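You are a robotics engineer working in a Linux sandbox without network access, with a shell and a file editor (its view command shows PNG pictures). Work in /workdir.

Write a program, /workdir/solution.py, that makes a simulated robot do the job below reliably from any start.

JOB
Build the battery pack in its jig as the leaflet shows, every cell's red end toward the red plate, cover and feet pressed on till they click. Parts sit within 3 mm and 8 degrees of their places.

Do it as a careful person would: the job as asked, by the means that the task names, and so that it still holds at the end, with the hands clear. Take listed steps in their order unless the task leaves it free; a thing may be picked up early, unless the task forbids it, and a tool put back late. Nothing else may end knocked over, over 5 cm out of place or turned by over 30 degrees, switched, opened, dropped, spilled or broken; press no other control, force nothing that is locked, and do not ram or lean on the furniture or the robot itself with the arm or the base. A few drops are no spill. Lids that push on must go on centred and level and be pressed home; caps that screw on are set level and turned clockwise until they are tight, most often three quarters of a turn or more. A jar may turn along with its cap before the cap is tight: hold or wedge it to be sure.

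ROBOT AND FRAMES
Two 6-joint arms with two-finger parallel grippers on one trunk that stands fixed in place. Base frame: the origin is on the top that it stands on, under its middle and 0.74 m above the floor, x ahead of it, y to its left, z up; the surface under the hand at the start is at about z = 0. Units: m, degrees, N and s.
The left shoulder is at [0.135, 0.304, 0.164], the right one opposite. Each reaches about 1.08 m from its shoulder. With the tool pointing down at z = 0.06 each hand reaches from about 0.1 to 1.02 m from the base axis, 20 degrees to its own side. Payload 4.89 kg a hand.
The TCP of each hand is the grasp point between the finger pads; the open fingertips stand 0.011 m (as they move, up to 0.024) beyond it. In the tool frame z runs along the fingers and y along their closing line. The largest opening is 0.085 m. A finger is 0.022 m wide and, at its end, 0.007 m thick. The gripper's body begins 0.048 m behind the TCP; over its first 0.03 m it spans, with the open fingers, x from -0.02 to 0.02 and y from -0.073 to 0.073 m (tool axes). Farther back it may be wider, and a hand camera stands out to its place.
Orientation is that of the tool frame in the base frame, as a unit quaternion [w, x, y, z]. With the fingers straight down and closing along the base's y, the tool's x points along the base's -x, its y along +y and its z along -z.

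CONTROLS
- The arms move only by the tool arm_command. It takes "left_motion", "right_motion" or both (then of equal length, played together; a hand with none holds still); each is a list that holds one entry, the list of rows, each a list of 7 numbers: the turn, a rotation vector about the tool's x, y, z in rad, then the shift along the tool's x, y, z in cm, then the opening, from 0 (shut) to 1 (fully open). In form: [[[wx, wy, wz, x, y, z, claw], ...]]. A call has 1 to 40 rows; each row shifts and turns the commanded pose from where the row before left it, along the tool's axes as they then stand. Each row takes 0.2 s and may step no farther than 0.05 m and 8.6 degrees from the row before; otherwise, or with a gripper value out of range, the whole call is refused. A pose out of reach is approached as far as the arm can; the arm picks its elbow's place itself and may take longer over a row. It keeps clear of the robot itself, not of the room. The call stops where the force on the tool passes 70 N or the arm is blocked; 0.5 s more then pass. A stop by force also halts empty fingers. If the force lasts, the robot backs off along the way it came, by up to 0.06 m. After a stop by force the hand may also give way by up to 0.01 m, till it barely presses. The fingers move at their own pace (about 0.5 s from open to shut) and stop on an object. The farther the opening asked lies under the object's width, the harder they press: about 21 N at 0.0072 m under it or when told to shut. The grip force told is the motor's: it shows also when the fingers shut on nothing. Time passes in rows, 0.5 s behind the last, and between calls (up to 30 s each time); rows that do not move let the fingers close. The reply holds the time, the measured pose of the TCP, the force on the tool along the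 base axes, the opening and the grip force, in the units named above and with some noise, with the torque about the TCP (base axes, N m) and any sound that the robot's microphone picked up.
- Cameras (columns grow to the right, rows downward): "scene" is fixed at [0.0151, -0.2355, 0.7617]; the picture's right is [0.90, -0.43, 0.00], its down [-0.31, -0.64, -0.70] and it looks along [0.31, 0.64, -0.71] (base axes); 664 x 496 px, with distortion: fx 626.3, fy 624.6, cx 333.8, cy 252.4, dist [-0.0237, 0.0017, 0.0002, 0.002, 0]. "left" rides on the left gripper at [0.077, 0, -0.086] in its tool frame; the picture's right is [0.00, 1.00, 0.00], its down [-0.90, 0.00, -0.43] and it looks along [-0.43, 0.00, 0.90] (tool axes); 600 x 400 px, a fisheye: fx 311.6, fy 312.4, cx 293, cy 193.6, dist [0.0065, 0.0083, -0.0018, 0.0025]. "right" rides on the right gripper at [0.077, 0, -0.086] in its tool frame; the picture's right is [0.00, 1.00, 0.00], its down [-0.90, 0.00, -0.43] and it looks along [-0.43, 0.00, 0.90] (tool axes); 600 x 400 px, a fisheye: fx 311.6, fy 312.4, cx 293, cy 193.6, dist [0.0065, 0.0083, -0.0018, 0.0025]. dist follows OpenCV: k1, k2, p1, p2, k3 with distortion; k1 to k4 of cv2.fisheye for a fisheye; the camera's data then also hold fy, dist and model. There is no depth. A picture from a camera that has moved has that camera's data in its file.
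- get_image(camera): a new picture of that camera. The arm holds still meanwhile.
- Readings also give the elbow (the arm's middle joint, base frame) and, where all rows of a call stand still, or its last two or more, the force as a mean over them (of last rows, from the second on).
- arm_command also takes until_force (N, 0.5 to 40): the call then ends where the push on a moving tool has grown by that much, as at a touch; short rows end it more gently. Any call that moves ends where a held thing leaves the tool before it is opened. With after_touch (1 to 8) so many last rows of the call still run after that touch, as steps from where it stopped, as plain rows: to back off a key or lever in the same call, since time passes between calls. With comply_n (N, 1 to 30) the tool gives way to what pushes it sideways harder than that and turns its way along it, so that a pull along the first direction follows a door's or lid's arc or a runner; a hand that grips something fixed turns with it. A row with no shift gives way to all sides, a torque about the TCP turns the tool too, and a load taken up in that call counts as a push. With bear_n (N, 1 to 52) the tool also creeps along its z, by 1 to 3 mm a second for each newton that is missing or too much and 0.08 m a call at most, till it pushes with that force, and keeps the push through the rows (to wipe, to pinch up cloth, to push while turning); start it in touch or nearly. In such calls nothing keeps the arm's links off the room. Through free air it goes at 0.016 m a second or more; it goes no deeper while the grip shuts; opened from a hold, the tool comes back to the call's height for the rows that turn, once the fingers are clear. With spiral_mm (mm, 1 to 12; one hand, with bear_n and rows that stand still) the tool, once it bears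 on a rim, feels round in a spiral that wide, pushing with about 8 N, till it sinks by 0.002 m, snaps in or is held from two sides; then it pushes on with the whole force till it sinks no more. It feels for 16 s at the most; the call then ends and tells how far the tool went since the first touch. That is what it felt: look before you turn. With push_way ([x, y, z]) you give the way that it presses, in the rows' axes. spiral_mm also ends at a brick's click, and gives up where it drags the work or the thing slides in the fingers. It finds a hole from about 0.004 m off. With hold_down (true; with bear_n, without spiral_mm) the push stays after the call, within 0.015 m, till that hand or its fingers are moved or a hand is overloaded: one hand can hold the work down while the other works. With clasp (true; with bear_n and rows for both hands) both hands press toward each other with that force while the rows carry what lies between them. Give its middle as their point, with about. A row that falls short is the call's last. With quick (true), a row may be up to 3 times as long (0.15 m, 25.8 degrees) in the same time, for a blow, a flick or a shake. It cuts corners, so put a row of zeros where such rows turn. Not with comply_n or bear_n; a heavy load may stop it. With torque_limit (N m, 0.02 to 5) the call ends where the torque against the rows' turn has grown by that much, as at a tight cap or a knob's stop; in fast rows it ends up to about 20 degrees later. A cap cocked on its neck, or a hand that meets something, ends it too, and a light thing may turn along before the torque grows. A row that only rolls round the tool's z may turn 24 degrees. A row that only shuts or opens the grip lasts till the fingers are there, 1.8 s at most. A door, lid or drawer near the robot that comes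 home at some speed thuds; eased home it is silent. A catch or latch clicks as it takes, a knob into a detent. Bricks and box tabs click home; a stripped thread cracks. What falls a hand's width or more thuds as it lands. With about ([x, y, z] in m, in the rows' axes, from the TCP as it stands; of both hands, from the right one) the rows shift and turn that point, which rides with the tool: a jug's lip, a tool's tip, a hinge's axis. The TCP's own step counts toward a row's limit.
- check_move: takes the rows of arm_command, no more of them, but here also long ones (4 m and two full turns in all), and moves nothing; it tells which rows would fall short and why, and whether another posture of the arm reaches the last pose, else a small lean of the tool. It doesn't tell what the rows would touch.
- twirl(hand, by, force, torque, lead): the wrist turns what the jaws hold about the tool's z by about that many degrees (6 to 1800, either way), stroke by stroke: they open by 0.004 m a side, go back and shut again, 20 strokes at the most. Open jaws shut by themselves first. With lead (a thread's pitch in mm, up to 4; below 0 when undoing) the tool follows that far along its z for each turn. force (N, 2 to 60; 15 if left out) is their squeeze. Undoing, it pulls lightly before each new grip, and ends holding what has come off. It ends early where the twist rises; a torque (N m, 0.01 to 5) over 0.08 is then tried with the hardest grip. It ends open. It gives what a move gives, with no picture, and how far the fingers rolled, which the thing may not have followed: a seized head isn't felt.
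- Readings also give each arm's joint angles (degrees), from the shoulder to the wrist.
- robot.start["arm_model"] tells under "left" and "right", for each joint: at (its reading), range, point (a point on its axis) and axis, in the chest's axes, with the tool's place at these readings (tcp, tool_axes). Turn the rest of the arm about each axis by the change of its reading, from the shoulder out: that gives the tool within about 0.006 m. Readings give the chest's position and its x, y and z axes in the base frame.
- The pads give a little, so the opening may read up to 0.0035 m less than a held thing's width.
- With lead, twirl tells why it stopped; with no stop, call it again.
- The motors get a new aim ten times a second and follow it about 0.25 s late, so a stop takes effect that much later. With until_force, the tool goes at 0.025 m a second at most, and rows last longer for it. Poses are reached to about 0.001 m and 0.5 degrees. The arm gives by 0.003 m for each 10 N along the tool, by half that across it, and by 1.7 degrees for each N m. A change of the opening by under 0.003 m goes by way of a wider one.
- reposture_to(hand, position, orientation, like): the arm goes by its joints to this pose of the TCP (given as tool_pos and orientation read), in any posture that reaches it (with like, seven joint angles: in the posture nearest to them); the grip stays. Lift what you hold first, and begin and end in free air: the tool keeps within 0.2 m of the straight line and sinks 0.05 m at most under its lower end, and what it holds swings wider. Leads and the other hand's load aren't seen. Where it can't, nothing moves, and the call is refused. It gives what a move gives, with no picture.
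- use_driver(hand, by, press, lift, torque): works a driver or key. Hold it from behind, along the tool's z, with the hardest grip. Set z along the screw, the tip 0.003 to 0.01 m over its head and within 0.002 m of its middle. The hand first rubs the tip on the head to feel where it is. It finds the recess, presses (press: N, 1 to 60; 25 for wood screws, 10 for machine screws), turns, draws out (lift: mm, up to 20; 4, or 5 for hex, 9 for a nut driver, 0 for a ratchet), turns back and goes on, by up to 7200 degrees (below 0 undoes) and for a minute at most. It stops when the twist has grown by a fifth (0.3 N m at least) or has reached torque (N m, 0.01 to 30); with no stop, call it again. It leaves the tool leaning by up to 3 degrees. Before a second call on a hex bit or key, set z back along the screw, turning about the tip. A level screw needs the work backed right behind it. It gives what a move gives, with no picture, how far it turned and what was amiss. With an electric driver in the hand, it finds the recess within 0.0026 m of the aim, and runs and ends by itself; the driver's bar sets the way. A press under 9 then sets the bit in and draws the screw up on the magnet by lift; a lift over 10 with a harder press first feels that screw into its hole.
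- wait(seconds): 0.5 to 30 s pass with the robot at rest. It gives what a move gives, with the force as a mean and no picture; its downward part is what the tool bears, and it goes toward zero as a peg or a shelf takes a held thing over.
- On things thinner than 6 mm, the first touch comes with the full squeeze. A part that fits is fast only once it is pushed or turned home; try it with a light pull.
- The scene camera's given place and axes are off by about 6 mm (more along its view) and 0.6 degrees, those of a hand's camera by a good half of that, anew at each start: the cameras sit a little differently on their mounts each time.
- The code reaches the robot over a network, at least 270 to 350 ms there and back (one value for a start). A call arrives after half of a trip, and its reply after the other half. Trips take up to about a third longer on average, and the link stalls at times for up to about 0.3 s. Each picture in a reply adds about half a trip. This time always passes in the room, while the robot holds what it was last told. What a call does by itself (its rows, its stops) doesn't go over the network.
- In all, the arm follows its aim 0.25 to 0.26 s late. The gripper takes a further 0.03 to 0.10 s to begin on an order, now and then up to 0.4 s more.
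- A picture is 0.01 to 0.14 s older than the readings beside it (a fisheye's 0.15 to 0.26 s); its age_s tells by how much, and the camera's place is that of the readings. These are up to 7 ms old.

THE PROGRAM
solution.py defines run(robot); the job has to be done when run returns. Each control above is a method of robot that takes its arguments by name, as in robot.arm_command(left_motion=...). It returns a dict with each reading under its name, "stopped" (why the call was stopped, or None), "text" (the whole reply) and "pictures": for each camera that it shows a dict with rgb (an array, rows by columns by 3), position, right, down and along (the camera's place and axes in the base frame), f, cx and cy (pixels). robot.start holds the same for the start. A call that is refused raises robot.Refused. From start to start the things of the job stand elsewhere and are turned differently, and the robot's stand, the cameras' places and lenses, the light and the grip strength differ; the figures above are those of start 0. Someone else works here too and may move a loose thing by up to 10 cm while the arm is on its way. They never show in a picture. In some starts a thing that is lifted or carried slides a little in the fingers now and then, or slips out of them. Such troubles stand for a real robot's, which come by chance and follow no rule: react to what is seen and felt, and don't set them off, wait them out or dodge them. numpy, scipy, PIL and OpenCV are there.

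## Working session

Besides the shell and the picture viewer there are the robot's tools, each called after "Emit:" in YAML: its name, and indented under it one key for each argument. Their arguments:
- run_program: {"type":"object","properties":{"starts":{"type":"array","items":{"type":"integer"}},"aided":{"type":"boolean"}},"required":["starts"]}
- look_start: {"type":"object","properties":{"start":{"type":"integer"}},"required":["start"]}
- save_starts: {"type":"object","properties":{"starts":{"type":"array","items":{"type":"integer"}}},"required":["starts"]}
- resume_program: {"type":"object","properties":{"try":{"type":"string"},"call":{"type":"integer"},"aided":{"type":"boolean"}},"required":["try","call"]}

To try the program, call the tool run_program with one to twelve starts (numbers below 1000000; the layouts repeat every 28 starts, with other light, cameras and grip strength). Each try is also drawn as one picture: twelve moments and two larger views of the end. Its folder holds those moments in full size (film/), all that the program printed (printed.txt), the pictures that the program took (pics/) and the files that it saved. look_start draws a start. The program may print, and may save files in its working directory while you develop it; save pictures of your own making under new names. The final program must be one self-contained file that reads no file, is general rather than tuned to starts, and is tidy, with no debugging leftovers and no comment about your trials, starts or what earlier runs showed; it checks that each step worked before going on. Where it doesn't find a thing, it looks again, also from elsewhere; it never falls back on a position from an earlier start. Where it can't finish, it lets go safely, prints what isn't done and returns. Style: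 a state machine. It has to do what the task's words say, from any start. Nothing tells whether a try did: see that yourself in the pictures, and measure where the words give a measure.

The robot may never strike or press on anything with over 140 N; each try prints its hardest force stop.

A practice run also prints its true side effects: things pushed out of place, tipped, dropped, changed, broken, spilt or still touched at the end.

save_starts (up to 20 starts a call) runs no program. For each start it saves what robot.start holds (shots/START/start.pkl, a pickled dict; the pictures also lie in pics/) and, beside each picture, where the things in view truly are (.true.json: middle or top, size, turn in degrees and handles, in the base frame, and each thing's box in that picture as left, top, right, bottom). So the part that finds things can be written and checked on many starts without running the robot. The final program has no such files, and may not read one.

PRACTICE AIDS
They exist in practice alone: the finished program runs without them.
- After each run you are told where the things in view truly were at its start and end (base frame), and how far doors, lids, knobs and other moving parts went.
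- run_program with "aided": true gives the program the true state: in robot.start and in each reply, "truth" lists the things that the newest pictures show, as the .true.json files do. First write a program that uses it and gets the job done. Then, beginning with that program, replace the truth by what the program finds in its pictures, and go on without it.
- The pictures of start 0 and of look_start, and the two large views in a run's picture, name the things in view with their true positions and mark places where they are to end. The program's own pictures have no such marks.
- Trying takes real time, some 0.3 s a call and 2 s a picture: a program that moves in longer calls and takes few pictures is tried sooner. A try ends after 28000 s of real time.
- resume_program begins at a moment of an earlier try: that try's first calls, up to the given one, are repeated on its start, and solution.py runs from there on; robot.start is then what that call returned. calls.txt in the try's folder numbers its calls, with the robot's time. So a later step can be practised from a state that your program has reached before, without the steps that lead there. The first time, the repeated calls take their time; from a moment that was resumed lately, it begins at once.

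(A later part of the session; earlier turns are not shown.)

```bash
cd /workdir; cat src/a_*.py src/b_*.py
```

```text
"""Builds the six-cell battery pack in its jig, as the leaflet shows.

Poses are 4 x 4 matrices in metres; the dimensions of parts are written in millimetres.
"""
from dataclasses import dataclass
from enum import Enum, auto
from functools import partial
from itertools import chain, count, islice, product

import cv2
import numpy as np
from scipy.ndimage import gaussian_filter1d
from scipy.optimize import least_squares
from scipy.spatial.transform import Rotation

MM = 0.001
X, Y, Z = np.eye(3)


class Trouble(Exception):
    """A step did not go as planned; then is the state to go on with, if not the usual one."""

    def __init__(self, message, then=None):
        super().__init__(message)
        self.then = then


# ---------------------------------------------------------------- geometry

def shift(offset):
    offset = np.asarray(offset, float)
    pose = np.tile(np.eye(4), offset.shape[:-1] + (1, 1))
    pose[..., :3, 3] = offset
    return pose


def twist(step):
    """The pose of a shift (first three numbers) and a rotation vector (last three)."""
    step = np.asarray(step, float)
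    pose = shift(step[..., :3])
    pose[..., :3, :3] = Rotation.from_rotvec(step[..., 3:]).as_matrix()
    return pose


def untwist(pose):
    return np.concatenate([pose[..., :3, 3], Rotation.from_matrix(pose[..., :3, :3]).as_rotvec()], -1)


def turn(axis, degrees):
    vector = np.radians(np.asarray(degrees, float))[..., None] * axis
    return twist(np.concatenate([0 * vector, vector], -1))


def inverse(pose):
    back = pose.copy()
    back[..., :3, :3] = np.swapaxes(pose[..., :3, :3], -1, -2)
    back[..., :3, 3] = -(pose[..., :3, :3] * pose[..., :3, 3:]).sum(-2)
    return back


def carry(pose, points):
    return np.asarray(points) @ pose[:3, :3].T + pose[:3, 3]


def nudge(pose, step):
    """Shifts a pose and turns it about its own origin, both along the base axes."""
    return shift(pose[:3, 3]) @ twist(step) @ shift(-pose[:3, 3]) @ pose


def difference(goal, pose):
    """The step that nudges pose onto goal."""
    angles = Rotation.from_matrix(goal[:3, :3] @ pose[:3, :3].T).as_rotvec()
    return np.r_[goal[:3, 3] - pose[:3, 3], angles]


def raised(pose, height):
    return shift(np.asarray(height)[..., None] * Z) @ pose


def norm(vectors):
    return np.linalg.norm(vectors, axis=-1)


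def unit(vectors):
    return vectors / (norm(vectors)[..., None] + 1e-12)


def dot(a, b):
    return (a * b).sum(-1)


def capsule_gaps(first, second):
    """Gaps between capsules, each given as (one end, other end, radius)."""
    (a0, a1, ra), (b0, b1, rb) = first, second
    u, v, w = a1 - a0, b1 - b0, a0 - b0
    uu, vv, uv, uw, vw = dot(u, u), dot(v, v), dot(u, v), dot(u, w), dot(v, w)
    s = np.clip((uv * vw - uw * vv) / (uu * vv - uv * uv + 1e-12), 0, 1)
    t = np.clip((uv * s + vw) / vv, 0, 1)
    s = np.clip((uv * t - uw) / uu, 0, 1)
    return norm(w + u * s[..., None] - v * t[..., None]) - ra - rb


class Boxes:
    """A set of oriented boxes; the poses may have leading batch axes."""
    SIGNS = np.array(list(product((-1, 1), repeat=3)))

    def __init__(self, poses, halves):
        self.poses, self.halves = poses, halves

    @classmethod
    def spanning(cls, *spans):
        """Boxes given as (x from, x to, y from, y to, z from, z to) in millimetres."""
        spans = np.array(spans, float).reshape(-1, 3, 2) * MM
        return cls(shift(spans.mean(-1)), abs(spans[..., 1] - spans[..., 0]) / 2)

    def __add__(self, other):
        return Boxes(np.concatenate([self.poses, other.poses]), np.concatenate([self.halves, other.halves]))

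    def at(self, pose):
        return Boxes(pose[..., None, :, :] @ self.poses, self.halves)

    def grown(self, margin):
        return Boxes(self.poses, self.halves + margin)

    def corners(self):
        local = self.SIGNS * self.halves[:, None]
        points = local @ np.swapaxes(self.poses[..., :3, :3], -1, -2) + self.poses[..., None, :3, 3]
        return points.reshape(points.shape[:-3] + (8 * len(self.halves), 3))

    def gap(self, other):
        """A lower bound of the distance to another set; negative where they overlap."""
        relative = inverse(other.poses) @ self.poses[..., None, :, :]
        axes, offset = relative[..., :3, :3], relative[..., :3, 3]
        mine, theirs = self.halves[:, None], other.halves
        along_theirs = abs(offset) - theirs - (abs(axes) * mine[..., None, :]).sum(-1)
        along_mine = abs((axes * offset[..., None]).sum(-2)) - mine - (abs(axes) * theirs[..., None]).sum(-2)
        return np.maximum(along_theirs.max(-1), along_mine.max(-1)).min((-1, -2))

    def local(self, points):
        return np.einsum('...mi,mij->...mj', points[..., None, :] - self.poses[:, :3, 3], self.poses[:, :3, :3])

    def distance(self, points):
        beyond = abs(self.local(points)) - self.halves
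        return (norm(np.maximum(beyond, 0)) + np.minimum(beyond.max(-1), 0)).min(-1)

    def hide(self, eye, points):
        """Which points have a box between them and the eye."""
        start = self.local(eye)
        way = self.local(points) - start + 1e-12
        a, b = (-self.halves - start) / way, (self.halves - start) / way
        enters, leaves = np.minimum(a, b).max(-1), np.maximum(a, b).min(-1)
        return ((0 < enters) & (enters < leaves) & (enters < 1)).any(-1)


# ---------------------------------------------------------------- arms

WIDEST = 0.085
DOWN = turn(Y, 180)
CAMERA = np.array([0.077, 0, -0.086])
CLAW_WIDTHS = ((0, 0.008, 0.0207, 0.0429, 0.0644, 0.0725, WIDEST), (0, 0.1, 0.25, 0.5, 0.75, 0.85, 1))
PARKED = {'left': (30, -15, 50, 35, 90, 30), 'right': (5, -20, 112, 92, 90, 5)}


def fingertip(opening):
    """How far the fingertips stand beyond the tool's centre point; they swing on an arc."""
    return np.sqrt(0.0575 ** 2 - (opening / 2 - 0.0057) ** 2) - 0.0331


def hand_boxes(opening):
    inner, tip = opening / 2 / MM, fingertip(opening) / MM
    spans = [(-38, 38, -43, 43, -150, -62), (30, 98, -22, 22, -118, -80)]
    for side in (-1, 1):
        spans += [(-11, 11, side * inner, side * (inner + 7.5), tip - 19, tip),
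                  (-11, 11, side * inner, side * (inner + 15), tip - 39, tip - 19),
                  (-20, 20, side * inner, side * (inner + 32), -80, tip - 39)]
    return Boxes.spanning(*spans)


class Linkage:
    """Closed-form kinematics of one arm, elbow up. Joints are in degrees and may come in batches."""
    UPPER, FORE, SIDE, WRIST, TOOL = 0.425, 0.392, 0.134, 0.1, 0.242
    MOVING = [0, 1, 3, 4, 5, 6]
    # From the base to the fingers: each link's radius, and the radius that the robot keeps clear.
    RADII = np.array([75, 40, 60, 60, 50, 55, 40, 42, 42, 42, 42, 24, 18, 18, 5, 5, 5, 5]) * MM
    GUARDS = np.array([80, 86, 71, 70, 62, 67, 50, 66, 52, 52, 63, 25, 27, 27, 10, 10, 10, 10]) * MM
    SHOULDER, HAND, FINGERS = 3, 10, 12
    OWN_PAIRS = np.array([(a, b) for a in range(7, 18) for b in range(7 if a > 10 else 5 if a > 7 else 4)]).T

    def __init__(self, start, side):
        model = start['arm_model'][side]
        self.base = np.array(start['chest position']) + model['point'][0]
        self.sign = -1 if side == 'left' else 1
        self.low, self.high = np.array(model['range'])[self.MOVING].T

    def plane(self, azimuth):
        """The arm's outward direction and the normal of the plane that it folds in."""
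        c, s = np.cos(azimuth), np.sin(azimuth)
        return np.stack([c, s, 0 * c], -1), self.sign * np.stack([-s, c, 0 * c], -1)

    def skeleton(self, joints):
        """The plane's normal, the elbow, the three wrist points and the tool's pose."""
        a = np.radians(np.moveaxis(np.asarray(joints, float), -1, 0))
        out, normal = self.plane(self.sign * a[0])
        a = a[..., None]

        def leaning(angle):
            return out * np.sin(angle) + Z * np.cos(angle)

        fold = np.pi / 2 + a[1] + a[2] - a[3]
        elbow = self.base + leaning(a[1]) * self.UPPER
        first = elbow + leaning(a[1] + a[2]) * self.FORE
        second = first + normal * self.SIDE
        third = second + leaning(fold) * self.WRIST
        z = leaning(fold + np.pi / 2) * np.sin(a[4]) + normal * np.cos(a[4])
        x = -leaning(fold) * np.cos(a[5]) - np.cross(z, leaning(fold)) * np.sin(self.sign * a[5])
        tool = shift(third + z * self.TOOL)
        tool[..., :3, :3] = np.stack([x, np.cross(z, x), z], -1)
        return normal, elbow, first, second, third, tool

    def tool(self, joints):
        return self.skeleton(joints)[-1]

    def joints(self, tool):
        """Not a number where the pose is out of reach."""
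        x, z = tool[..., :3, 0], tool[..., :3, 2]
        third = tool[..., :3, 3] - z * self.TOOL - self.base
        with np.errstate(invalid='ignore'):
            azimuth = np.arctan2(third[..., 1], third[..., 0]) - self.sign * np.arcsin(self.SIDE / norm(third[..., :2]))
            out, normal = self.plane(azimuth)
            fold = np.arctan2(dot(z, out), z[..., 2]) % (2 * np.pi) - np.pi / 2
            wrist = out * np.sin(fold)[..., None] + Z * np.cos(fold)[..., None]
            second = third - wrist * self.WRIST
            far, up = dot(second, out), second[..., 2]
            bend = np.arccos((far ** 2 + up ** 2 - self.UPPER ** 2 - self.FORE ** 2) / (2 * self.UPPER * self.FORE))
        lift = np.arctan2(far, up) - np.arctan2(self.FORE * np.sin(bend), self.UPPER + self.FORE * np.cos(bend))
        roll = np.arctan2(-dot(x, np.cross(z, wrist)), -dot(x, wrist))
        return np.degrees(np.stack([self.sign * azimuth, lift, bend, np.pi / 2 + lift + bend - fold,
                                    np.arccos(np.clip(dot(z, normal), -1, 1)), self.sign * roll], -1))

    def links(self, joints, opening):
        """The two ends of each link's capsule."""
        n, elbow, first, second, third, tool = self.skeleton(joints)
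        base, wrist, z = self.base + 0 * n, unit(third - second), tool[..., :3, 2]
        half, tip = opening / 2, fingertip(opening)
        ends = [(base - Z * 0.16, base - Z * 0.15), (base - Z * 0.105, base - Z * 0.095),
                (base - Z * 0.1, base + Z * 0.02), (base + n * 0.038, base + n * 0.158),
                (base + n * 0.138, elbow + n * 0.138), (elbow + n * 0.027, elbow + n * 0.147),
                (elbow + n * 0.007, first + n * 0.007), (first - n * 0.013, first + n * 0.127),
                (second - wrist * 0.01, second + wrist * 0.11), (third - z * 0.02, third + z * 0.06)]
        hand = [((0, 0, -0.16), (0, 0, -0.085)), ((0.04, 0, -0.1), (0.08, 0, -0.095))]
        hand += [((0, s * 0.045, -0.075), (0, s * (half + 0.014), tip - 0.05)) for s in (-1, 1)]
        hand += [((x, s * (half + 0.004), tip - 0.04), (x, s * (half + 0.004), tip - 0.004))
                 for s in (-1, 1) for x in (-0.007, 0.007)]
        ends += [tuple(tool[..., :3, :] @ np.r_[point, 1] for point in pair) for pair in hand]
        return np.stack([a for a, _ in ends], -2), np.stack([b for _, b in ends], -2)

    def travel_left(self, joints):
        """The room left to the joints' ends and to a stretched or folded wrist or elbow, as a length."""
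        spare = np.minimum(joints - self.low, self.high - joints).min(-1)
        spare = np.minimum(spare, np.minimum(joints[..., 2] - 12, 60 - abs(joints[..., 4] - 90)))
        return np.nan_to_num(spare, nan=-1000) * 0.003


class Link:
    """The line to the robot; keeps the newest readings and the clicks heard."""

    def __init__(self, robot):
        self.robot, self.readings, self.clicks = robot, robot.start, 0

    def call(self, control, **arguments):
        try:
            reply = getattr(self.robot, control)(**arguments)
        except self.robot.Refused as refusal:
            raise Trouble(f'{control} was refused: {refusal}')
        if 'left_tool_pos' in reply:
            self.readings = reply
            self.clicks += any(sound in reply['text'].partition('heard:')[2] for sound in ('snap', 'click'))
        return reply


class Arm:
    """One arm with its gripper and camera."""

    def __init__(self, link, side):
        self.link, self.side = link, side
        self.linkage = Linkage(link.readings, side)
        self.camera = Camera(link.readings['pictures'][side])
        self.aim = self.pose
        self.opening = min(self.width, WIDEST)
        self.load = None
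        self.first_picture = Picture(link.readings['pictures'][side], self.camera, hand_boxes(self.width).at(self.pose))

    def reading(self, name):
        return np.array(self.link.readings[f'{self.side}_{name}'], float)

    @property
    def pose(self):
        pose = shift(self.reading('tool_pos'))
        pose[:3, :3] = Rotation.from_quat(np.roll(self.reading('orientation'), -1)).as_matrix()
        return self.camera.stand @ pose

    @property
    def joints(self):
        return self.reading('joint angles')[Linkage.MOVING]

    @property
    def width(self):
        return float(self.reading('gripper_width'))

    def rows(self, poses):
        poses = np.array([self.aim, *poses])
        steps = untwist(inverse(poses[:-1]) @ poses[1:])
        claw = np.full((len(steps), 1), np.interp(self.opening, *CLAW_WIDTHS))
        return np.hstack([steps[:, 3:], steps[:, :3] * 100, claw]).tolist()

    def play(self, poses, rest=0, free=True, **options):
        """Runs the tool through the poses. Returns why it was stopped, if it was."""
        poses = list(poses) + [poses[-1]] * rest
        for first in range(0, len(poses), 40):
            batch = poses[first:first + 40]
            reply = self.link.call('arm_command', **{f'{self.side}_motion': [self.rows(batch)]}, **options)
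            error = difference(self.pose, batch[-1])
            if reply['stopped'] or norm(error[:3]) > 0.012:
                self.aim = self.pose
                return reply['stopped'] or 'the arm fell short'
            self.aim = nudge(batch[-1], error * (0.3 if free and rest else 0))
        return None

    def line(self, goal, step):
        way = difference(goal, self.aim)
        rows = int(np.ceil(max(norm(way[:3]) / step, norm(way[3:]) / np.radians(6), 0.1)))
        return [nudge(self.aim, way * (i + 1) / rows) for i in range(rows)]

    def follow(self, poses, rest=2):
        stopped = self.play(poses, rest)
        if stopped:
            raise Trouble(f'the {self.side} arm was stopped: {stopped}')

    def slide(self, goal, step=0.02, rest=2):
        self.follow(self.line(goal, step), rest)

    def feel(self, goal, force, step):
        """Moves in a straight line until the push has grown by force. Tells whether it has."""
        return self.play(self.line(goal, step), free=False, until_force=force) is not None

    def settle(self, goal, frame, slack):
        """Corrects the pose until its error lies within the slack along and about the frame's axes."""
        scatter = np.random.default_rng(0).normal(size=(14, 6)) * np.r_[[0.15 * MM] * 3, [0.001] * 3]
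        for attempt, dither in enumerate(scatter):
            error = np.linalg.solve(looseness(frame, slack[:3], slack[3:]), difference(goal, self.pose))
            if abs(error).max() < 1 + attempt / 12:
                return
            self.slide(nudge(goal, dither), rest=1)

    def set_opening(self, opening):
        self.opening = float(np.clip(opening, 0, WIDEST))
        self.play([self.aim], rest=2, free=False)

    def reaches(self, poses):
        """Asks the robot itself whether it would follow the poses."""
        some = np.unique(np.linspace(0, len(poses) - 1, 40).round().astype(int))
        reply = self.link.call('check_move', **{f'{self.side}_motion': [self.rows(np.array(poses)[some])]})
        return 'fall short' not in reply['text']

    def picture(self):
        data = self.link.call('get_image', camera=self.side)['pictures'][self.side]
        return Picture(data, self.camera, hand_boxes(self.width).at(self.pose))
```

```bash
cd /workdir; cat src/c_*.py src/d_*.py
```

```text
# ---------------------------------------------------------------- pictures

# Log ratios of red and of blue to green, relative to the bench.
HUES = {'red': (1.05, -0.08), 'orange': (0.6, -0.6), 'yellow': (0.23, -1.04), 'green': (-0.35, -0.32),
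        'teal': (-0.71, -0.11), 'blue': (-0.27, 0.55)}
# The mix of red, green and blue that steps up by about one at the edge of each colour.
MIXES = {'red': (1.6, -1.6, 0), 'yellow': (0.6, 0.6, -1.2), 'green': (-4, 8, -4), 'teal': (-2, 2, 0),
         'blue': (-1.3, -1, 2.3), 'white': (0.7, 0.7, 0.7), 'black': (-0.6, -0.6, -0.6)}


class Camera:
    """What is learnt about a camera: its colour of the bench, how it sits on its mount, and the
    correction (stand) that makes the readings of its arm agree with those of the other."""

    def __init__(self, data):
        self.grey = np.median(data['rgb'].reshape(-1, 3), 0).astype(np.float32) + 4
        self.mount, self.stand = np.eye(4), np.eye(4)


class Picture:
    """A fisheye picture with its camera's pose; blind is what stands in the way."""

    def __init__(self, data, camera, blind):
        self.data, self.camera, self.blind = data, camera, blind
        self.rgb = data['rgb'].astype(np.float32) + 4
        u, _, vt = np.linalg.svd(np.column_stack([data['right'], data['down'], data['along']]))
        self.given = shift(data['position'])
        self.given[:3, :3] = u @ vt

    @property
    def pose(self):
        return self.camera.stand @ self.given @ self.camera.mount

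    @property
    def eye(self):
        return self.pose[:3, 3]

    def pixel_size(self, point):
        return norm(point - self.eye) / self.data['f']

    def pixels(self, points):
        local, lens = carry(inverse(self.pose), points), self.data
        radius = norm(local[..., :2]) + 1e-12
        angle = np.arctan2(radius, local[..., 2])
        scale = angle * np.polyval([*lens['dist'][::-1], 1], angle ** 2) / radius
        return local[..., :2] * scale[..., None] * (lens['f'], lens['fy']) + (lens['cx'], lens['cy'])

    def frames(self, points):
        size = np.array(self.rgb.shape[1::-1])
        pixels = self.pixels(points)
        return ((pixels > 3) & (pixels < size - 4)).all(-1) & (norm(pixels - size / 2) < 0.56 * size[0])

    def shows(self, points):
        return self.frames(points) & ~self.blind.grown(1.5 * MM).hide(self.eye, points)

    def colours(self, points):
        """The colours at a table (rows by columns) of points."""
        pixels = self.pixels(points).astype(np.float32)
        rgb = cv2.remap(self.rgb, pixels, None, cv2.INTER_CUBIC, borderMode=cv2.BORDER_REPLICATE)
        return rgb.clip(1) / self.camera.grey

    def worth(self, points):
        """How much the picture tells about each of a table of points: more from near, nothing where hidden."""
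        few = points[::6, ::6]
        worth = self.shows(few) * (0.2 / norm(few - self.eye)) ** 4
        return cv2.resize(cv2.erode(np.float32(worth), None), points.shape[1::-1])


def likeness(rgb, colour):
    """From 0 to 1, how much the colours look like the named one."""
    light = rgb.mean(-1)
    ratios = np.log(rgb[..., ::2] / rgb[..., 1:2])
    if colour in HUES:
        hue = np.array(HUES[colour])
        strength = ratios @ hue / dot(hue, hue)
        astray = np.arccos(np.clip(unit(ratios) @ unit(hue), -1, 1))
        return np.clip(strength / 0.8, 0, 1) * np.clip(2 - astray / 0.3, 0, 1) * (light > 0.15)
    plain = np.clip(2 - norm(ratios) / 0.22, 0, 1)
    return plain * np.clip((light - 1.0) / 0.45 if colour == 'white' else (0.8 - light) / 0.4, 0, 1)


def bareness(rgb):
    """From 0 to 1, how much the colours look like the bare bench."""
    light, ratios = rgb.mean(-1), np.log(rgb[..., ::2] / rgb[..., 1:2])
    return np.clip(2 - norm(ratios) / 0.05, 0, 1) * (0.6 < light) * (light < 1.3)


def mosaic(pictures, points, measure):
    """A measure of the colours at a table of points, averaged over the pictures, and their summed worth."""
    total, worths = 0, 1e-6
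    for picture in pictures:
        worth = picture.worth(points)
        total, worths = total + worth * measure(picture.colours(points)), worths + worth
    return np.float32(total / worths), worths


def sheet(frame, x_span, y_span, height, step):
    """A table of points on a level plane of the frame."""
    x, y = np.meshgrid(np.arange(*x_span, step), np.arange(*y_span, step), indexing='ij')
    return carry(frame, np.stack([x, y, np.full_like(x, height)], -1))


class Patch:
    """A piece of a part that has one colour: a box, an upright disc or a sleeve round the part's y.
    A window is the opposite: an opening in that colour, on whichever broad face is in sight."""

    def __init__(self, colour, span, shape='box'):
        self.colour, self.shape, self.box = colour, shape, Boxes.spanning(span)
        self.centre, self.half = self.box.poses[0, :3, 3], self.box.halves[0]
        self.mix = np.array(MIXES[colour]) * (-1 if shape == 'window' else 1)

    def likeness(self, rgb):
        return 1 - likeness(rgb, self.colour) if self.shape == 'window' else likeness(rgb, self.colour)

    def border(self, eye):
        """The corners, in order, of the patch as seen from a point of the part's frame."""
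        sight = unit(eye - self.centre)
        if self.shape == 'sleeve':
            angles = np.arctan2(sight[2], sight[0]) + np.linspace(-1.5, 1.5, 13)
            ring = [(np.cos(a), end, np.sin(a)) for end in (-1, 1) for a in angles[::end]]
            return self.centre + ring * self.half
        shape = Boxes.SIGNS
        if self.shape == 'window':
            shape = shape[4:] if sight[0] > 0 else shape[:4]
        if self.shape == 'disc':
            shape = np.array([(np.cos(a), np.sin(a), end) for end in (-1, 1) for a in np.arange(0, 6.2, 0.196)])
        rays = self.centre + shape * self.half - eye
        flat = rays @ np.linalg.svd(sight[None])[2][1:].T / (rays @ sight)[:, None]
        return eye + rays[cv2.convexHull(np.float32(flat * 1000), returnPoints=False)[:, 0]]

    def outline(self, pose, eye):
        """Points along the border, and the outward direction at each."""
        ring = carry(pose, self.border(carry(inverse(pose), eye)))
        points, outward = [], []
        for a, b in zip(ring, np.roll(ring, -1, 0)):
            normal = np.cross(a - eye, b - eye)
            steps = int(np.clip(round(norm(normal) / norm(a - eye) / (1.2 * MM)), 1, 24))
            points += [a + (b - a) * (i + 1) / (steps + 1) for i in range(steps)]
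            outward += [unit(normal) * np.sign(normal @ (a - ring.mean(0)))] * steps
        return np.array(points), np.array(outward)


def edge_profiles(kind, pose, picture, offsets, blind):
    """For each outline point of the part: how it moves with the pose, how strong an edge lies at each
    offset across the outline (none where it is out of sight), and whether it is in sight."""
    blur = 0.7 * picture.pixel_size(pose[:3, 3]) / (offsets[1] - offsets[0])
    patches = kind.figure(pose, picture.eye)
    for patch in patches:
        points, outward = patch.outline(pose, picture.eye)
        for other in patches:
            if other is not patch and (other.colour, other.shape) == (patch.colour, patch.shape):
                free = ~other.box.at(pose).hide(picture.eye, 2 * (points + outward * MM) - picture.eye)
                points, outward = points[free], outward[free]
        if not len(points):
            continue
        seen = picture.shows(points - outward * MM) & picture.shows(points + outward * MM)
        if blind is not None:
            seen &= ~blind.hide(picture.eye, points - outward * 0.5 * MM)
        profile = picture.colours(points[:, None] + outward[:, None] * offsets[:, None]) @ patch.mix
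        drop = -gaussian_filter1d(profile, blur, order=1, mode='nearest') * blur * 4.5
        strengths = np.clip(drop / np.maximum(drop.max(1, keepdims=True), 0.45), 0, 1) * seen[:, None]
        yield np.hstack([outward, np.cross(points - pose[:3, 3], outward)]), strengths, seen


@dataclass
class Match:
    """A fitted pose, the share of the outline that is in sight, and the share of that which was found."""
    pose: np.ndarray
    seen: float
    found: float


def fit(kind, start, pictures, spread, blind=None):
    """Moves the part's model onto the edges in the pictures.

    The columns of spread are the ways that the part may be off, one standard deviation each.
    """
    pose, total = start, np.zeros(spread.shape[1])
    pixel = min(picture.pixel_size(pose[:3, 3]) for picture in pictures)
    slack = 2 * np.hypot(norm(spread[:3]).max(), norm(spread[3:]).max() * kind.half.max())
    random = np.random.default_rng(0)
    for coarse in (True, False, False):
        reach = 4 * pixel + coarse * min(slack, 0.015)
        offsets = np.arange(-reach, reach, pixel / 4)
        profiles = [profile for picture in pictures for profile in edge_profiles(kind, pose, picture, offsets, blind)]
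        motions, strengths, seen = map(np.concatenate, zip(*profiles))
        if seen.sum() < 10:
            return Match(start, 0, 0)
        motions, strengths, step = motions[seen] @ spread, strengths[seen], 0 * total
        if coarse:
            scatter = np.eye(len(step))
            for blur in (10, 7, 5, 4, 3, 2):
                trials = random.multivariate_normal(step, scatter, 500)
                blurred = gaussian_filter1d(strengths, blur) * (1 + blur / 4)
                worth = strength_at(blurred, offsets, trials @ motions.T).mean(-1) - 0.003 * dot(trials, trials)
                best = trials[np.argsort(-worth)[:40]]
                step, scatter = best[:10].mean(0), np.cov(best.T) + 1e-3 * np.eye(len(step))
        for _ in range(6):
            expected = motions @ step
            near = strengths * np.exp(-((offsets - expected[:, None]) / (2.5 * pixel)) ** 2)
            peaks = np.clip(near - 0.7 * near.max(1, keepdims=True), 0, None) * strengths + 1e-9
            edges = peaks @ offsets / peaks.sum(1)
            weights = near.max(1) ** 2 / (1 + ((edges - expected) / pixel) ** 2) / pixel ** 2
            step = np.linalg.solve(motions.T * weights @ motions + np.eye(len(step)),
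                                   motions.T * weights @ edges - total)
        total = total + step
        pose = nudge(start, spread @ total)
    return Match(pose, seen.mean(), strength_at(strengths, offsets, motions @ step).mean())


def tint(kind, pose, picture):
    """From 0 to 1, how well the part's first two patches have their colours, just inside their borders."""
    shares = []
    for patch in kind.figure(pose, picture.eye)[:2]:
        points, outward = patch.outline(pose, picture.eye)
        inset = min(0.8 * patch.half[patch.half > 0].min(), 3 * MM)
        points = points - outward * inset
        if inset > MM:
            shares += list(patch.likeness(picture.colours(points[None]))[0, picture.shows(points)])
    return np.mean(shares) if shares else 0.0


def strength_at(strengths, offsets, where):
    index = np.rint((where - offsets[0]) / (offsets[1] - offsets[0])).astype(int)
    return strengths[np.arange(len(strengths)), index.clip(0, len(offsets) - 1)]


def looseness(frame, millimetres, degrees):
    """The spread of a pose along and about the axes of a frame."""
    spread = np.kron(np.eye(2), frame[:3, :3]) * np.r_[np.array(millimetres) * MM, np.radians(degrees)]
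    return spread[:, norm(spread.T) > 0]


# ---------------------------------------------------------------- the kit
# The jig's frame lies on the bench under the middle of the shell: x toward the channel at the back,
# y toward the black plate. A part's frame lies in its middle, with y along it and z up.

UPRIGHT, ON_SIDE, INVERTED = turn(Y, (0,)), turn(Y, (90, -90)), turn(Y, (180,))
ALONG, ACROSS = (0, 180), (90, 270)
LEANS = tuple(range(-40, 41, 5))
STEEP_LEANS = tuple(range(-50, 51, 10))
SLANTS = (*range(-55, -20, 5), *range(25, 60, 5))


@dataclass(eq=False)
class Pinch:
    """A family of grasps. The fingers close along the part's y turned by an azimuth and lean about that line.

    They come from the top or, for a part that has fallen, from other faces. They reach down by depth and open
    by gap on either hand; offsets shift them along their width, and corner shifts them as they lean.
    """
    azimuths: tuple
    width: float
    depth: float
    leans: tuple = LEANS
    gap: float = 5
    offsets: tuple = (0,)
    corner: float = 0
    cost: float = 0
    faces: np.ndarray = None

    @property
    def opening(self):
        return (self.width + 2 * self.gap) * MM

    def grips(self, half):
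        """The tool's poses in the part's frame, and a cost for each."""
        azimuth, lean, offset = np.array(list(product(self.azimuths, self.leans, self.offsets)), float).T
        sides, rise = (UPRIGHT, 4) if self.faces is None else (self.faces, 11 - self.corner)
        top = abs(sides[0, :3, 2]) @ half
        height = top - (self.depth - rise * abs(np.sin(np.radians(lean)))) * MM
        aside = -self.corner * MM * np.clip(lean / 20, -1, 1)
        tips = shift(height[:, None] * Z + offset[:, None] * MM * turn(Z, azimuth % 180)[:, :3, 0])
        tips = tips @ turn(Z, azimuth) @ turn(Y, lean) @ shift(aside[:, None] * X)
        tools = np.concatenate(sides[:, None] @ tips @ DOWN @ shift(-fingertip(self.width * MM) * Z))
        return tools, np.tile(self.cost + (lean / 20) ** 2 + abs(offset) / 10, len(sides))


@dataclass(eq=False)
class Kind:
    """A sort of part. It shows patches as it stands and flank as it lies, and is spotted by the first of them.

    It stands so high over the bench as delivered, and may be let go from so high over its seat (drop).
    slack is the error that its seat forgives, in millimetres along and degrees about its axes.
    Where its outline is the same upside down, its colour changes only at the telltale points.
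    It is pressed at the first of its thumbs and, if need be, at the others.
    """
    name: str
    size: tuple
    patches: list
    pinches: list
    symmetries: np.ndarray
    stands: float
    drop: float
    slack: tuple
    flank: list = ()
    telltale: list = ()
    knobs: tuple = ()
    thumbs: tuple = ((0, 0, 1), (0, -0.55, 1), (0, 0.55, 1))
    snaps: bool = False
    least_score: float = 0.5

    def __post_init__(self):
        self.half = np.array(self.size) * MM / 2
        self.box = Boxes.spanning(np.outer(self.size, (-0.5, 0.5)).ravel(), *self.knobs)
        self.swing = np.clip(200 / self.size[1], 1.2, 4)
        self.sliding = looseness(np.eye(4), (1.5, 1.5, 0), (0, 0, self.swing))
        self.rests = np.concatenate([UPRIGHT, ON_SIDE[:0 if not self.flank else 1 if len(self.symmetries) > 1 else 2]])

    def figure(self, pose, eye):
        sight = abs(carry(inverse(pose), eye))
        return self.flank if self.flank and pose[2, 2] < 0.7 and sight[0] > 1.2 * sight[2] else self.patches

    def underside(self, pose):
        """The height of the part's lowest corner."""
        return self.box.at(pose).corners()[..., 2].min(-1)


def plate(colour):
    frame = [(-1.95, 1.95, -20, 20, 3, 8.3), (-1.95, 1.95, -20, -17.3, -7, 8.3), (-1.95, 1.95, 17.3, 20, -7, 8.3)]
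    return Kind(f'{colour} plate', (5.3, 40, 18.5), [Patch(colour, span) for span in frame],
                [Pinch(ACROSS, 5.3, 9, gap=6, offsets=(0, -5, 5)), Pinch(ALONG, 40, 8, gap=3.5, cost=4),
                 Pinch(ALONG, 40, 7.2, SLANTS, 2.5, corner=-6, cost=6),
                 Pinch(ALONG, 40, 5, STEEP_LEANS, 4, faces=ON_SIDE),
                 Pinch(ACROSS, 18.5, 5, STEEP_LEANS, 3.5, (0, -8, 8, -14, 14), cost=2, faces=ON_SIDE)],
                turn(Z, ALONG), stands=4, drop=8, slack=(0.5, 0.5, 1, 1, 1, 0.7),
                flank=[Patch(colour, (-2.2, 2.2, -17.3, 17.3, -1.9, 4.1), 'window'),
                       Patch(colour, (-0.9, 0.9, -19.8, 19.8, -9.2, 9.2))])


PLATES = {colour: plate(colour) for colour in ('black', 'red', 'yellow', 'blue')}
FUSE = Kind('fuse', (4.2, 24, 17.6), [Patch('white', (-2.05, 2.05, -12.05, 12.05, 8.5, 8.5))],
            [Pinch(ACROSS, 4.2, 8.5, gap=6), Pinch(ACROSS, 4.2, 6, gap=6, cost=3),
             Pinch(ALONG, 24, 4, STEEP_LEANS, 4, (0, -11, 11), faces=ON_SIDE),
             Pinch(ACROSS, 17.6, 4, STEEP_LEANS, 3.5, (0, -8, 8), cost=2, faces=ON_SIDE)],
            turn(Z, ALONG), stands=4, drop=9, slack=(0.5, 0.6, 1, 1, 1, 1), least_score=0.6,
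            flank=[Patch('white', (-1.8, 1.8, -12, 12, -8.7, 8.7))],
            telltale=list(product((-2, 2), (-10.5, -9, -8, 8, 9, 10.5), (-7, -5.5, -4, -2.5))))
BOARD = Kind('board', (4, 130, 16.5),
             [Patch('white', (-2.15, 2.15, 19.7, 49.6, 14, 14)), Patch('green', (-0.6, 0.6, -65, 65, -4, 8.25))],
             [Pinch(ACROSS, 4, 8.5, gap=6, offsets=(-16, -22)),
              Pinch(ACROSS, 16.5, 4, LEANS[::2], 4, (6, -4, -20, -48), faces=ON_SIDE)],
             UPRIGHT, stands=4, drop=9, slack=(0.5, 0.5, 1, 0.6, 1, 0.3), knobs=((-2.2, 2.2, 19.7, 49.6, 8, 15),),
             thumbs=((0, -0.3, 1), (0, -0.75, 1), (0, 0.53, 1.8)),
             flank=[Patch('white', (-2, 2, 19.7, 49.6, 8.3, 14.2)), Patch('green', (-0.6, 0.6, -65, 65, -8.2, 8.2))])
CELL = Kind('cell', (18.4, 65, 18.4),
            [Patch('teal', (-8.9, 8.9, -22.1, 32.6, -8.9, 8.9), 'sleeve'),
             Patch('red', (-8.9, 8.9, -31.4, -22.1, -8.9, 8.9), 'sleeve')],
            [Pinch(ALONG, 65, 7, LEANS[2:-2], corner=4), Pinch(ALONG, 65, 12, SLANTS, corner=4, cost=4),
             *(Pinch(ACROSS, 18.4, depth, LEANS[2:-2], 3, (0, -10, 10, -20, 20), cost=20 - depth) for depth in (12, 7)),
             Pinch(ACROSS, 18.4, 12, SLANTS, 3, (0, -15, 15), cost=13)],
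            UPRIGHT, stands=4, drop=12, slack=(0.8, 0.25, 1, 1, 2, 0.7))
COVER = Kind('cover', (59, 236, 13.6),
             [Patch('white', (-23.3, 11, -75.3, 55, 6.2, 6.2)), Patch('black', (18.35, 24.35, 53.8, 85.8, 6.2, 6.2)),
              Patch('white', (15.25, 27.45, 50.65, 88.95, 6.2, 6.2))],
             [Pinch(ACROSS, 59, 10, LEANS[3:-3], gap, (0, -15, 15, -30, 30), cost=6 - gap) for gap in (6, 2.5)],
             UPRIGHT, stands=0, drop=0, slack=(0.5, 0.5, 1, 0.5, 1, 0.25), snaps=True)
FOOT = Kind('foot', (13, 13, 11), [Patch('black', (-6.35, 6.35, -6.35, 6.35, -5.5, 3.6), 'disc')],
            [Pinch(tuple(range(0, 360, 20)), 13, 6.5, LEANS[::2], corner=7),
             Pinch(ALONG, 13, 12.5, STEEP_LEANS, 4, corner=5, faces=ON_SIDE),
             Pinch(ALONG, 13, 9.5, STEEP_LEANS, 4, corner=5, faces=INVERTED)],
            turn(Z, range(0, 360, 40)), stands=0, drop=1, slack=(0.5, 0.5, 1, 2, 2, 5), snaps=True,
            flank=[Patch('black', (-6.3, 6.3, -6.3, 6.3, -5.2, 5.2), 'disc')],
            telltale=list(product((0,), (-5.9, -5.4, 5.4, 5.9), (4.4, 4.9))), thumbs=((0, 0, 1),), least_score=0.6)

FLOOR, LEDGE, LIP = 8.5, 16.3, 21
ROWS, BAYS = (7.3, -14.3), (72.8, 0, -72.8)
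MARKS = [(np.array([row, bay + along, FLOOR]) * MM, along < 0) for row in ROWS for bay in BAYS for along in (-25.4, 25.4)]
JIG_PLATE = Boxes.spanning((-41, 41, -133, 133, 0, 9))
SHELL = JIG_PLATE + Boxes.spanning((-36, 36, -125, 125, 0, 12), (-29.5, 29.5, -118, 118, 0, LEDGE),
                                   (-26.3, -24, -115, 115, 0, LIP), (24, 26.3, -115, 115, 0, LIP),
                                   (-26.3, 26.3, -115, -112.5, 0, LIP), (-26.3, 26.3, 112.5, 115, 0, LIP),
                                   (-4.5, -2.5, -106, 106, 0, 17.5), (17, 18.7, -113, 113, 0, 18.5))
# Round the jig: the bench's top, the stretches of it where parts lie and where cells may roll, the wall and the leaflet.
TOP = Boxes.spanning((-900, 900, -900, 900, -100, -1))
BENCH = (-0.2, 0.35), (-0.205, 0.328)
WHOLE_BENCH = (-0.34, 0.35), (-0.36, 0.328)
ROOM = (Boxes.spanning((-900, 900, 331, 600, -100, 1500))
        + Boxes.spanning((0, 100, -900, 272, 0, 283)).at(shift([0.288, 0, 0]) @ turn(Y, 19.3)))


@dataclass(eq=False)
class Part:
    kind: Kind
    pose: np.ndarray
    fallen: bool = False

    @property
    def box(self):
        return self.kind.box.at(self.pose)

    def apart(self, other):
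        return norm(self.pose[:3, 3] - other.pose[:3, 3])


@dataclass(eq=False)
class Seat:
    """Where a part belongs, in the jig's frame; rim is the height at which it begins to be guided."""
    name: str
    kind: Kind
    pose: np.ndarray
    rim: float
    part: Part = None
    presses: int = 0


def seats():
    """The places in the leaflet's order."""
    def seat(name, kind, x, y, rim, yaw=0, floor=FLOOR):
        return Seat(name, kind, shift([x * MM, y * MM, floor * MM + kind.half[2]]) @ turn(Z, yaw), rim * MM)

    slots = {'black': 109.2, 'red': -109.2, 'yellow': -36.4, 'blue': 36.4}
    places = [seat(f'{colour} plate', PLATES[colour], -3.5, y, LIP, yaw=90) for colour, y in slots.items()]
    places += [seat('board', BOARD, 21.3, 34.45, LIP), seat('fuse', FUSE, 21.3, -68.65, LIP)]
    places += [seat(f'{name} cell {i + 1}', CELL, row, bay, 27)
               for name, row in zip(('back', 'front'), ROWS) for i, bay in enumerate(BAYS)]
    places += [seat('cover', COVER, 0, 0, 32, floor=LEDGE)]
    top = LEDGE + COVER.size[2]
    return places + [seat(f'foot {i + 1}', FOOT, -7.65, y, top + 3, floor=top) for i, y in enumerate((98, -98))]


# ---------------------------------------------------------------- finding things


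def spot_jig(picture):
    """The jig's rough pose in a wide picture, and how well the picture agrees."""
    step, reach = 2 * MM, 0.14
    x, y = abs(sheet(np.eye(4), (-reach, reach + 1e-6), (-reach, reach + 1e-6), 0, step)[..., :2] / MM).transpose(2, 0, 1)
    shell = (x < 30) & (y < 118)
    brackets = (x < 36) & (y < 125) & (x > 14) & (y > 102) & ~shell
    plate = (x < 41) & (y < 133) & ~shell & ~brackets
    points = sheet(np.eye(4), (-0.1, 0.8), (-0.5, 1.0), 0.012, step)
    rgb, shown = picture.colours(points), picture.frames(points)
    orange, black = (np.float32(likeness(rgb, colour) * shown) for colour in ('orange', 'black'))
    best = (0.0, np.eye(4))
    for yaw in range(-90, 90, 2):
        spin = cv2.getRotationMatrix2D(((len(x) - 1) / 2,) * 2, yaw, 1)
        corners, body = (cv2.warpAffine(np.float32(mask), spin, x.shape)
                         for mask in (brackets / brackets.sum(), shell / shell.sum() - plate / plate.sum()))
        score = np.sqrt(cv2.filter2D(orange, -1, corners).clip(0) * cv2.filter2D(black, -1, body).clip(0))
        place = points[np.unravel_index(score.argmax(), score.shape)] * (1, 1, 0)
        best = max(best, (float(score.max()), shift(place) @ turn(Z, yaw)), key=lambda found: found[0])
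    return best[1], best[0]


def find_marks(picture, jig, reach):
    """The plus and minus marks on the shell's floor: (mark, pixel) for each that is clearly seen."""
    step, found = 0.2 * MM, []
    x, y = abs(np.mgrid[-30:31, -30:31] * step)
    minus = (x < MM) & (y < 4.5 * MM)
    for mark, is_plus in MARKS:
        centre = carry(jig, mark)
        slant = carry(inverse(jig), picture.eye) - mark
        behind_rib = slant[1] * (1 if is_plus else -1) < -0.5 * slant[2]
        if behind_rib or not picture.shows(carry(jig, mark + Boxes.SIGNS * (5 * MM, 5 * MM, 0))).all():
            continue
        extent = (30 + round(reach / step)) * step
        points = sheet(jig @ shift(mark), (-extent, extent + 1e-6), (-extent, extent + 1e-6), 0, step)
        paint = np.float32(picture.colours(points) @ ((1, -0.5, -0.5) if is_plus else (0, 0.5, 0.5)))
        shape = cv2.GaussianBlur(np.float32(minus | minus.T if is_plus else minus), (0, 0),
                                 0.7 * picture.pixel_size(centre) / step)
        match = cv2.matchTemplate(paint, shape, cv2.TM_CCOEFF_NORMED)
        i, j = np.unravel_index(match.argmax(), match.shape)
        if match[i, j] > 0.8 and 0 < min(i, j) and max(i, j) < len(match) - 1:
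            fine = [(a - c) / (2 * (a - 2 * b + c)) for a, b, c in (match[i - 1:i + 2, j], match[i, j - 1:j + 2])]
            found.append((mark, picture.pixels(points[i + 30, j + 30] + jig[:3, :2] @ fine * step)))
    return found


def adjust(jig, pictures, reach, cameras=()):
    """Fits the jig's pose, and the mounts of the given cameras, to the marks in the pictures.

    Returns the pose, the number of marks found and their median miss in pixels.
    """
    sightings = [(picture, *map(np.array, zip(*marks))) for picture in pictures
                 if (marks := find_marks(picture, jig, reach))]
    if not sightings:
        return jig, 0, np.inf
    mounts = [camera.mount for camera in cameras]
    scale = np.r_[[reach] * 2, 0.02, np.tile([4 * MM] * 3 + [0.008] * 3, len(cameras))]

    def placed(guess):
        guess = guess * scale
        for camera, mount, step in zip(cameras, mounts, guess[3:].reshape(-1, 6)):
            camera.mount = mount @ twist(step)
        return nudge(jig, [guess[0], guess[1], 0, 0, 0, guess[2]])

    def misses(guess):
        pose = placed(guess)
        return np.concatenate([(picture.pixels(carry(pose, marks)) - pixels).ravel()
                               for picture, marks, pixels in sightings] + [0.2 * guess])

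    best = least_squares(misses, 0 * scale, loss='soft_l1', f_scale=0.3).x
    errors = misses(best)[:-len(best)]
    return placed(best), len(errors) // 2, float(np.median(abs(errors)))


def spot(kind, rest, supports, pictures, jig, stretch, taken, most):
    """Rough poses, the likeliest first, of a part that lies as rest on a support of one of the heights.

    Places within the boxes that are taken are passed over.
    """
    key = kind.figure(rest, Z)[0]
    half = (abs(rest[:3, :3]) @ key.half)[:2]
    step = np.clip(half.min() / 2, MM, 2.5 * MM)
    reach = int(norm(half) / step) + 4
    around = np.mgrid[-reach:reach + 1, -reach:reach + 1].transpose(1, 2, 0) * step
    yaws, stencils = np.arange(0, 180, 2 * kind.swing), []
    for spin in turn(Z, yaws):
        beyond = (abs(around @ spin[:2, :2]) - half).max(-1) / step
        inside, ring = np.clip(0.5 - beyond, 0, 1), np.clip(1.5 - abs(beyond - 1.5), 0, 1)
        stencils.append(np.float32(inside / inside.sum() - ring / ring.sum()))
    found = []
    for support in supports:
        height = support * MM - kind.underside(rest) + carry(rest, key.centre)[2]
        points = sheet(jig, *stretch, height, step)
        shares, worth = mosaic(pictures, points, key.likeness)
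        scores = np.array([cv2.filter2D(shares, -1, stencil) for stencil in stencils])
        best = scores.max(0) * (cv2.blur(np.float32(worth > 0.05), stencils[0].shape) > 0.85)
        for i, j in np.argwhere((best == cv2.dilate(best, np.ones((7, 7)))) & (best > 0.15)):
            if taken.distance(points[i, j]) > -MM:
                found.append((best[i, j], points[i, j], yaws[scores[:, i, j].argmax()]))
    places = []
    for _, point, yaw in sorted(found, key=lambda peak: -peak[0]):
        if len(places) < most and all(norm((point - other)[:2]) > 7 * MM for other, _ in places):
            places.append((point, yaw))
    level = shift(-jig[:3, 3]) @ jig
    return [shift(point) @ level @ turn(Z, yaw + about) @ rest @ shift(-key.centre)
            for point, yaw in places for about in (ALONG if half.max() > 1.5 * half.min() else (0, 45, 90, 135))]


def right_way_up(kind, pose, pictures):
    """The pose of a part on its side, or that pose end for end, whichever its telltale points speak for."""
    def change(way):
        points = carry(way, np.array([*kind.telltale, (0, 0, 0)]) * MM)
        lights = np.log([picture.colours(points[None])[0].mean(-1) for picture in pictures])
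        return abs(lights - np.median(lights, 1, keepdims=True)).mean()

    return max(pose, pose @ turn(X, 180), key=change)
```

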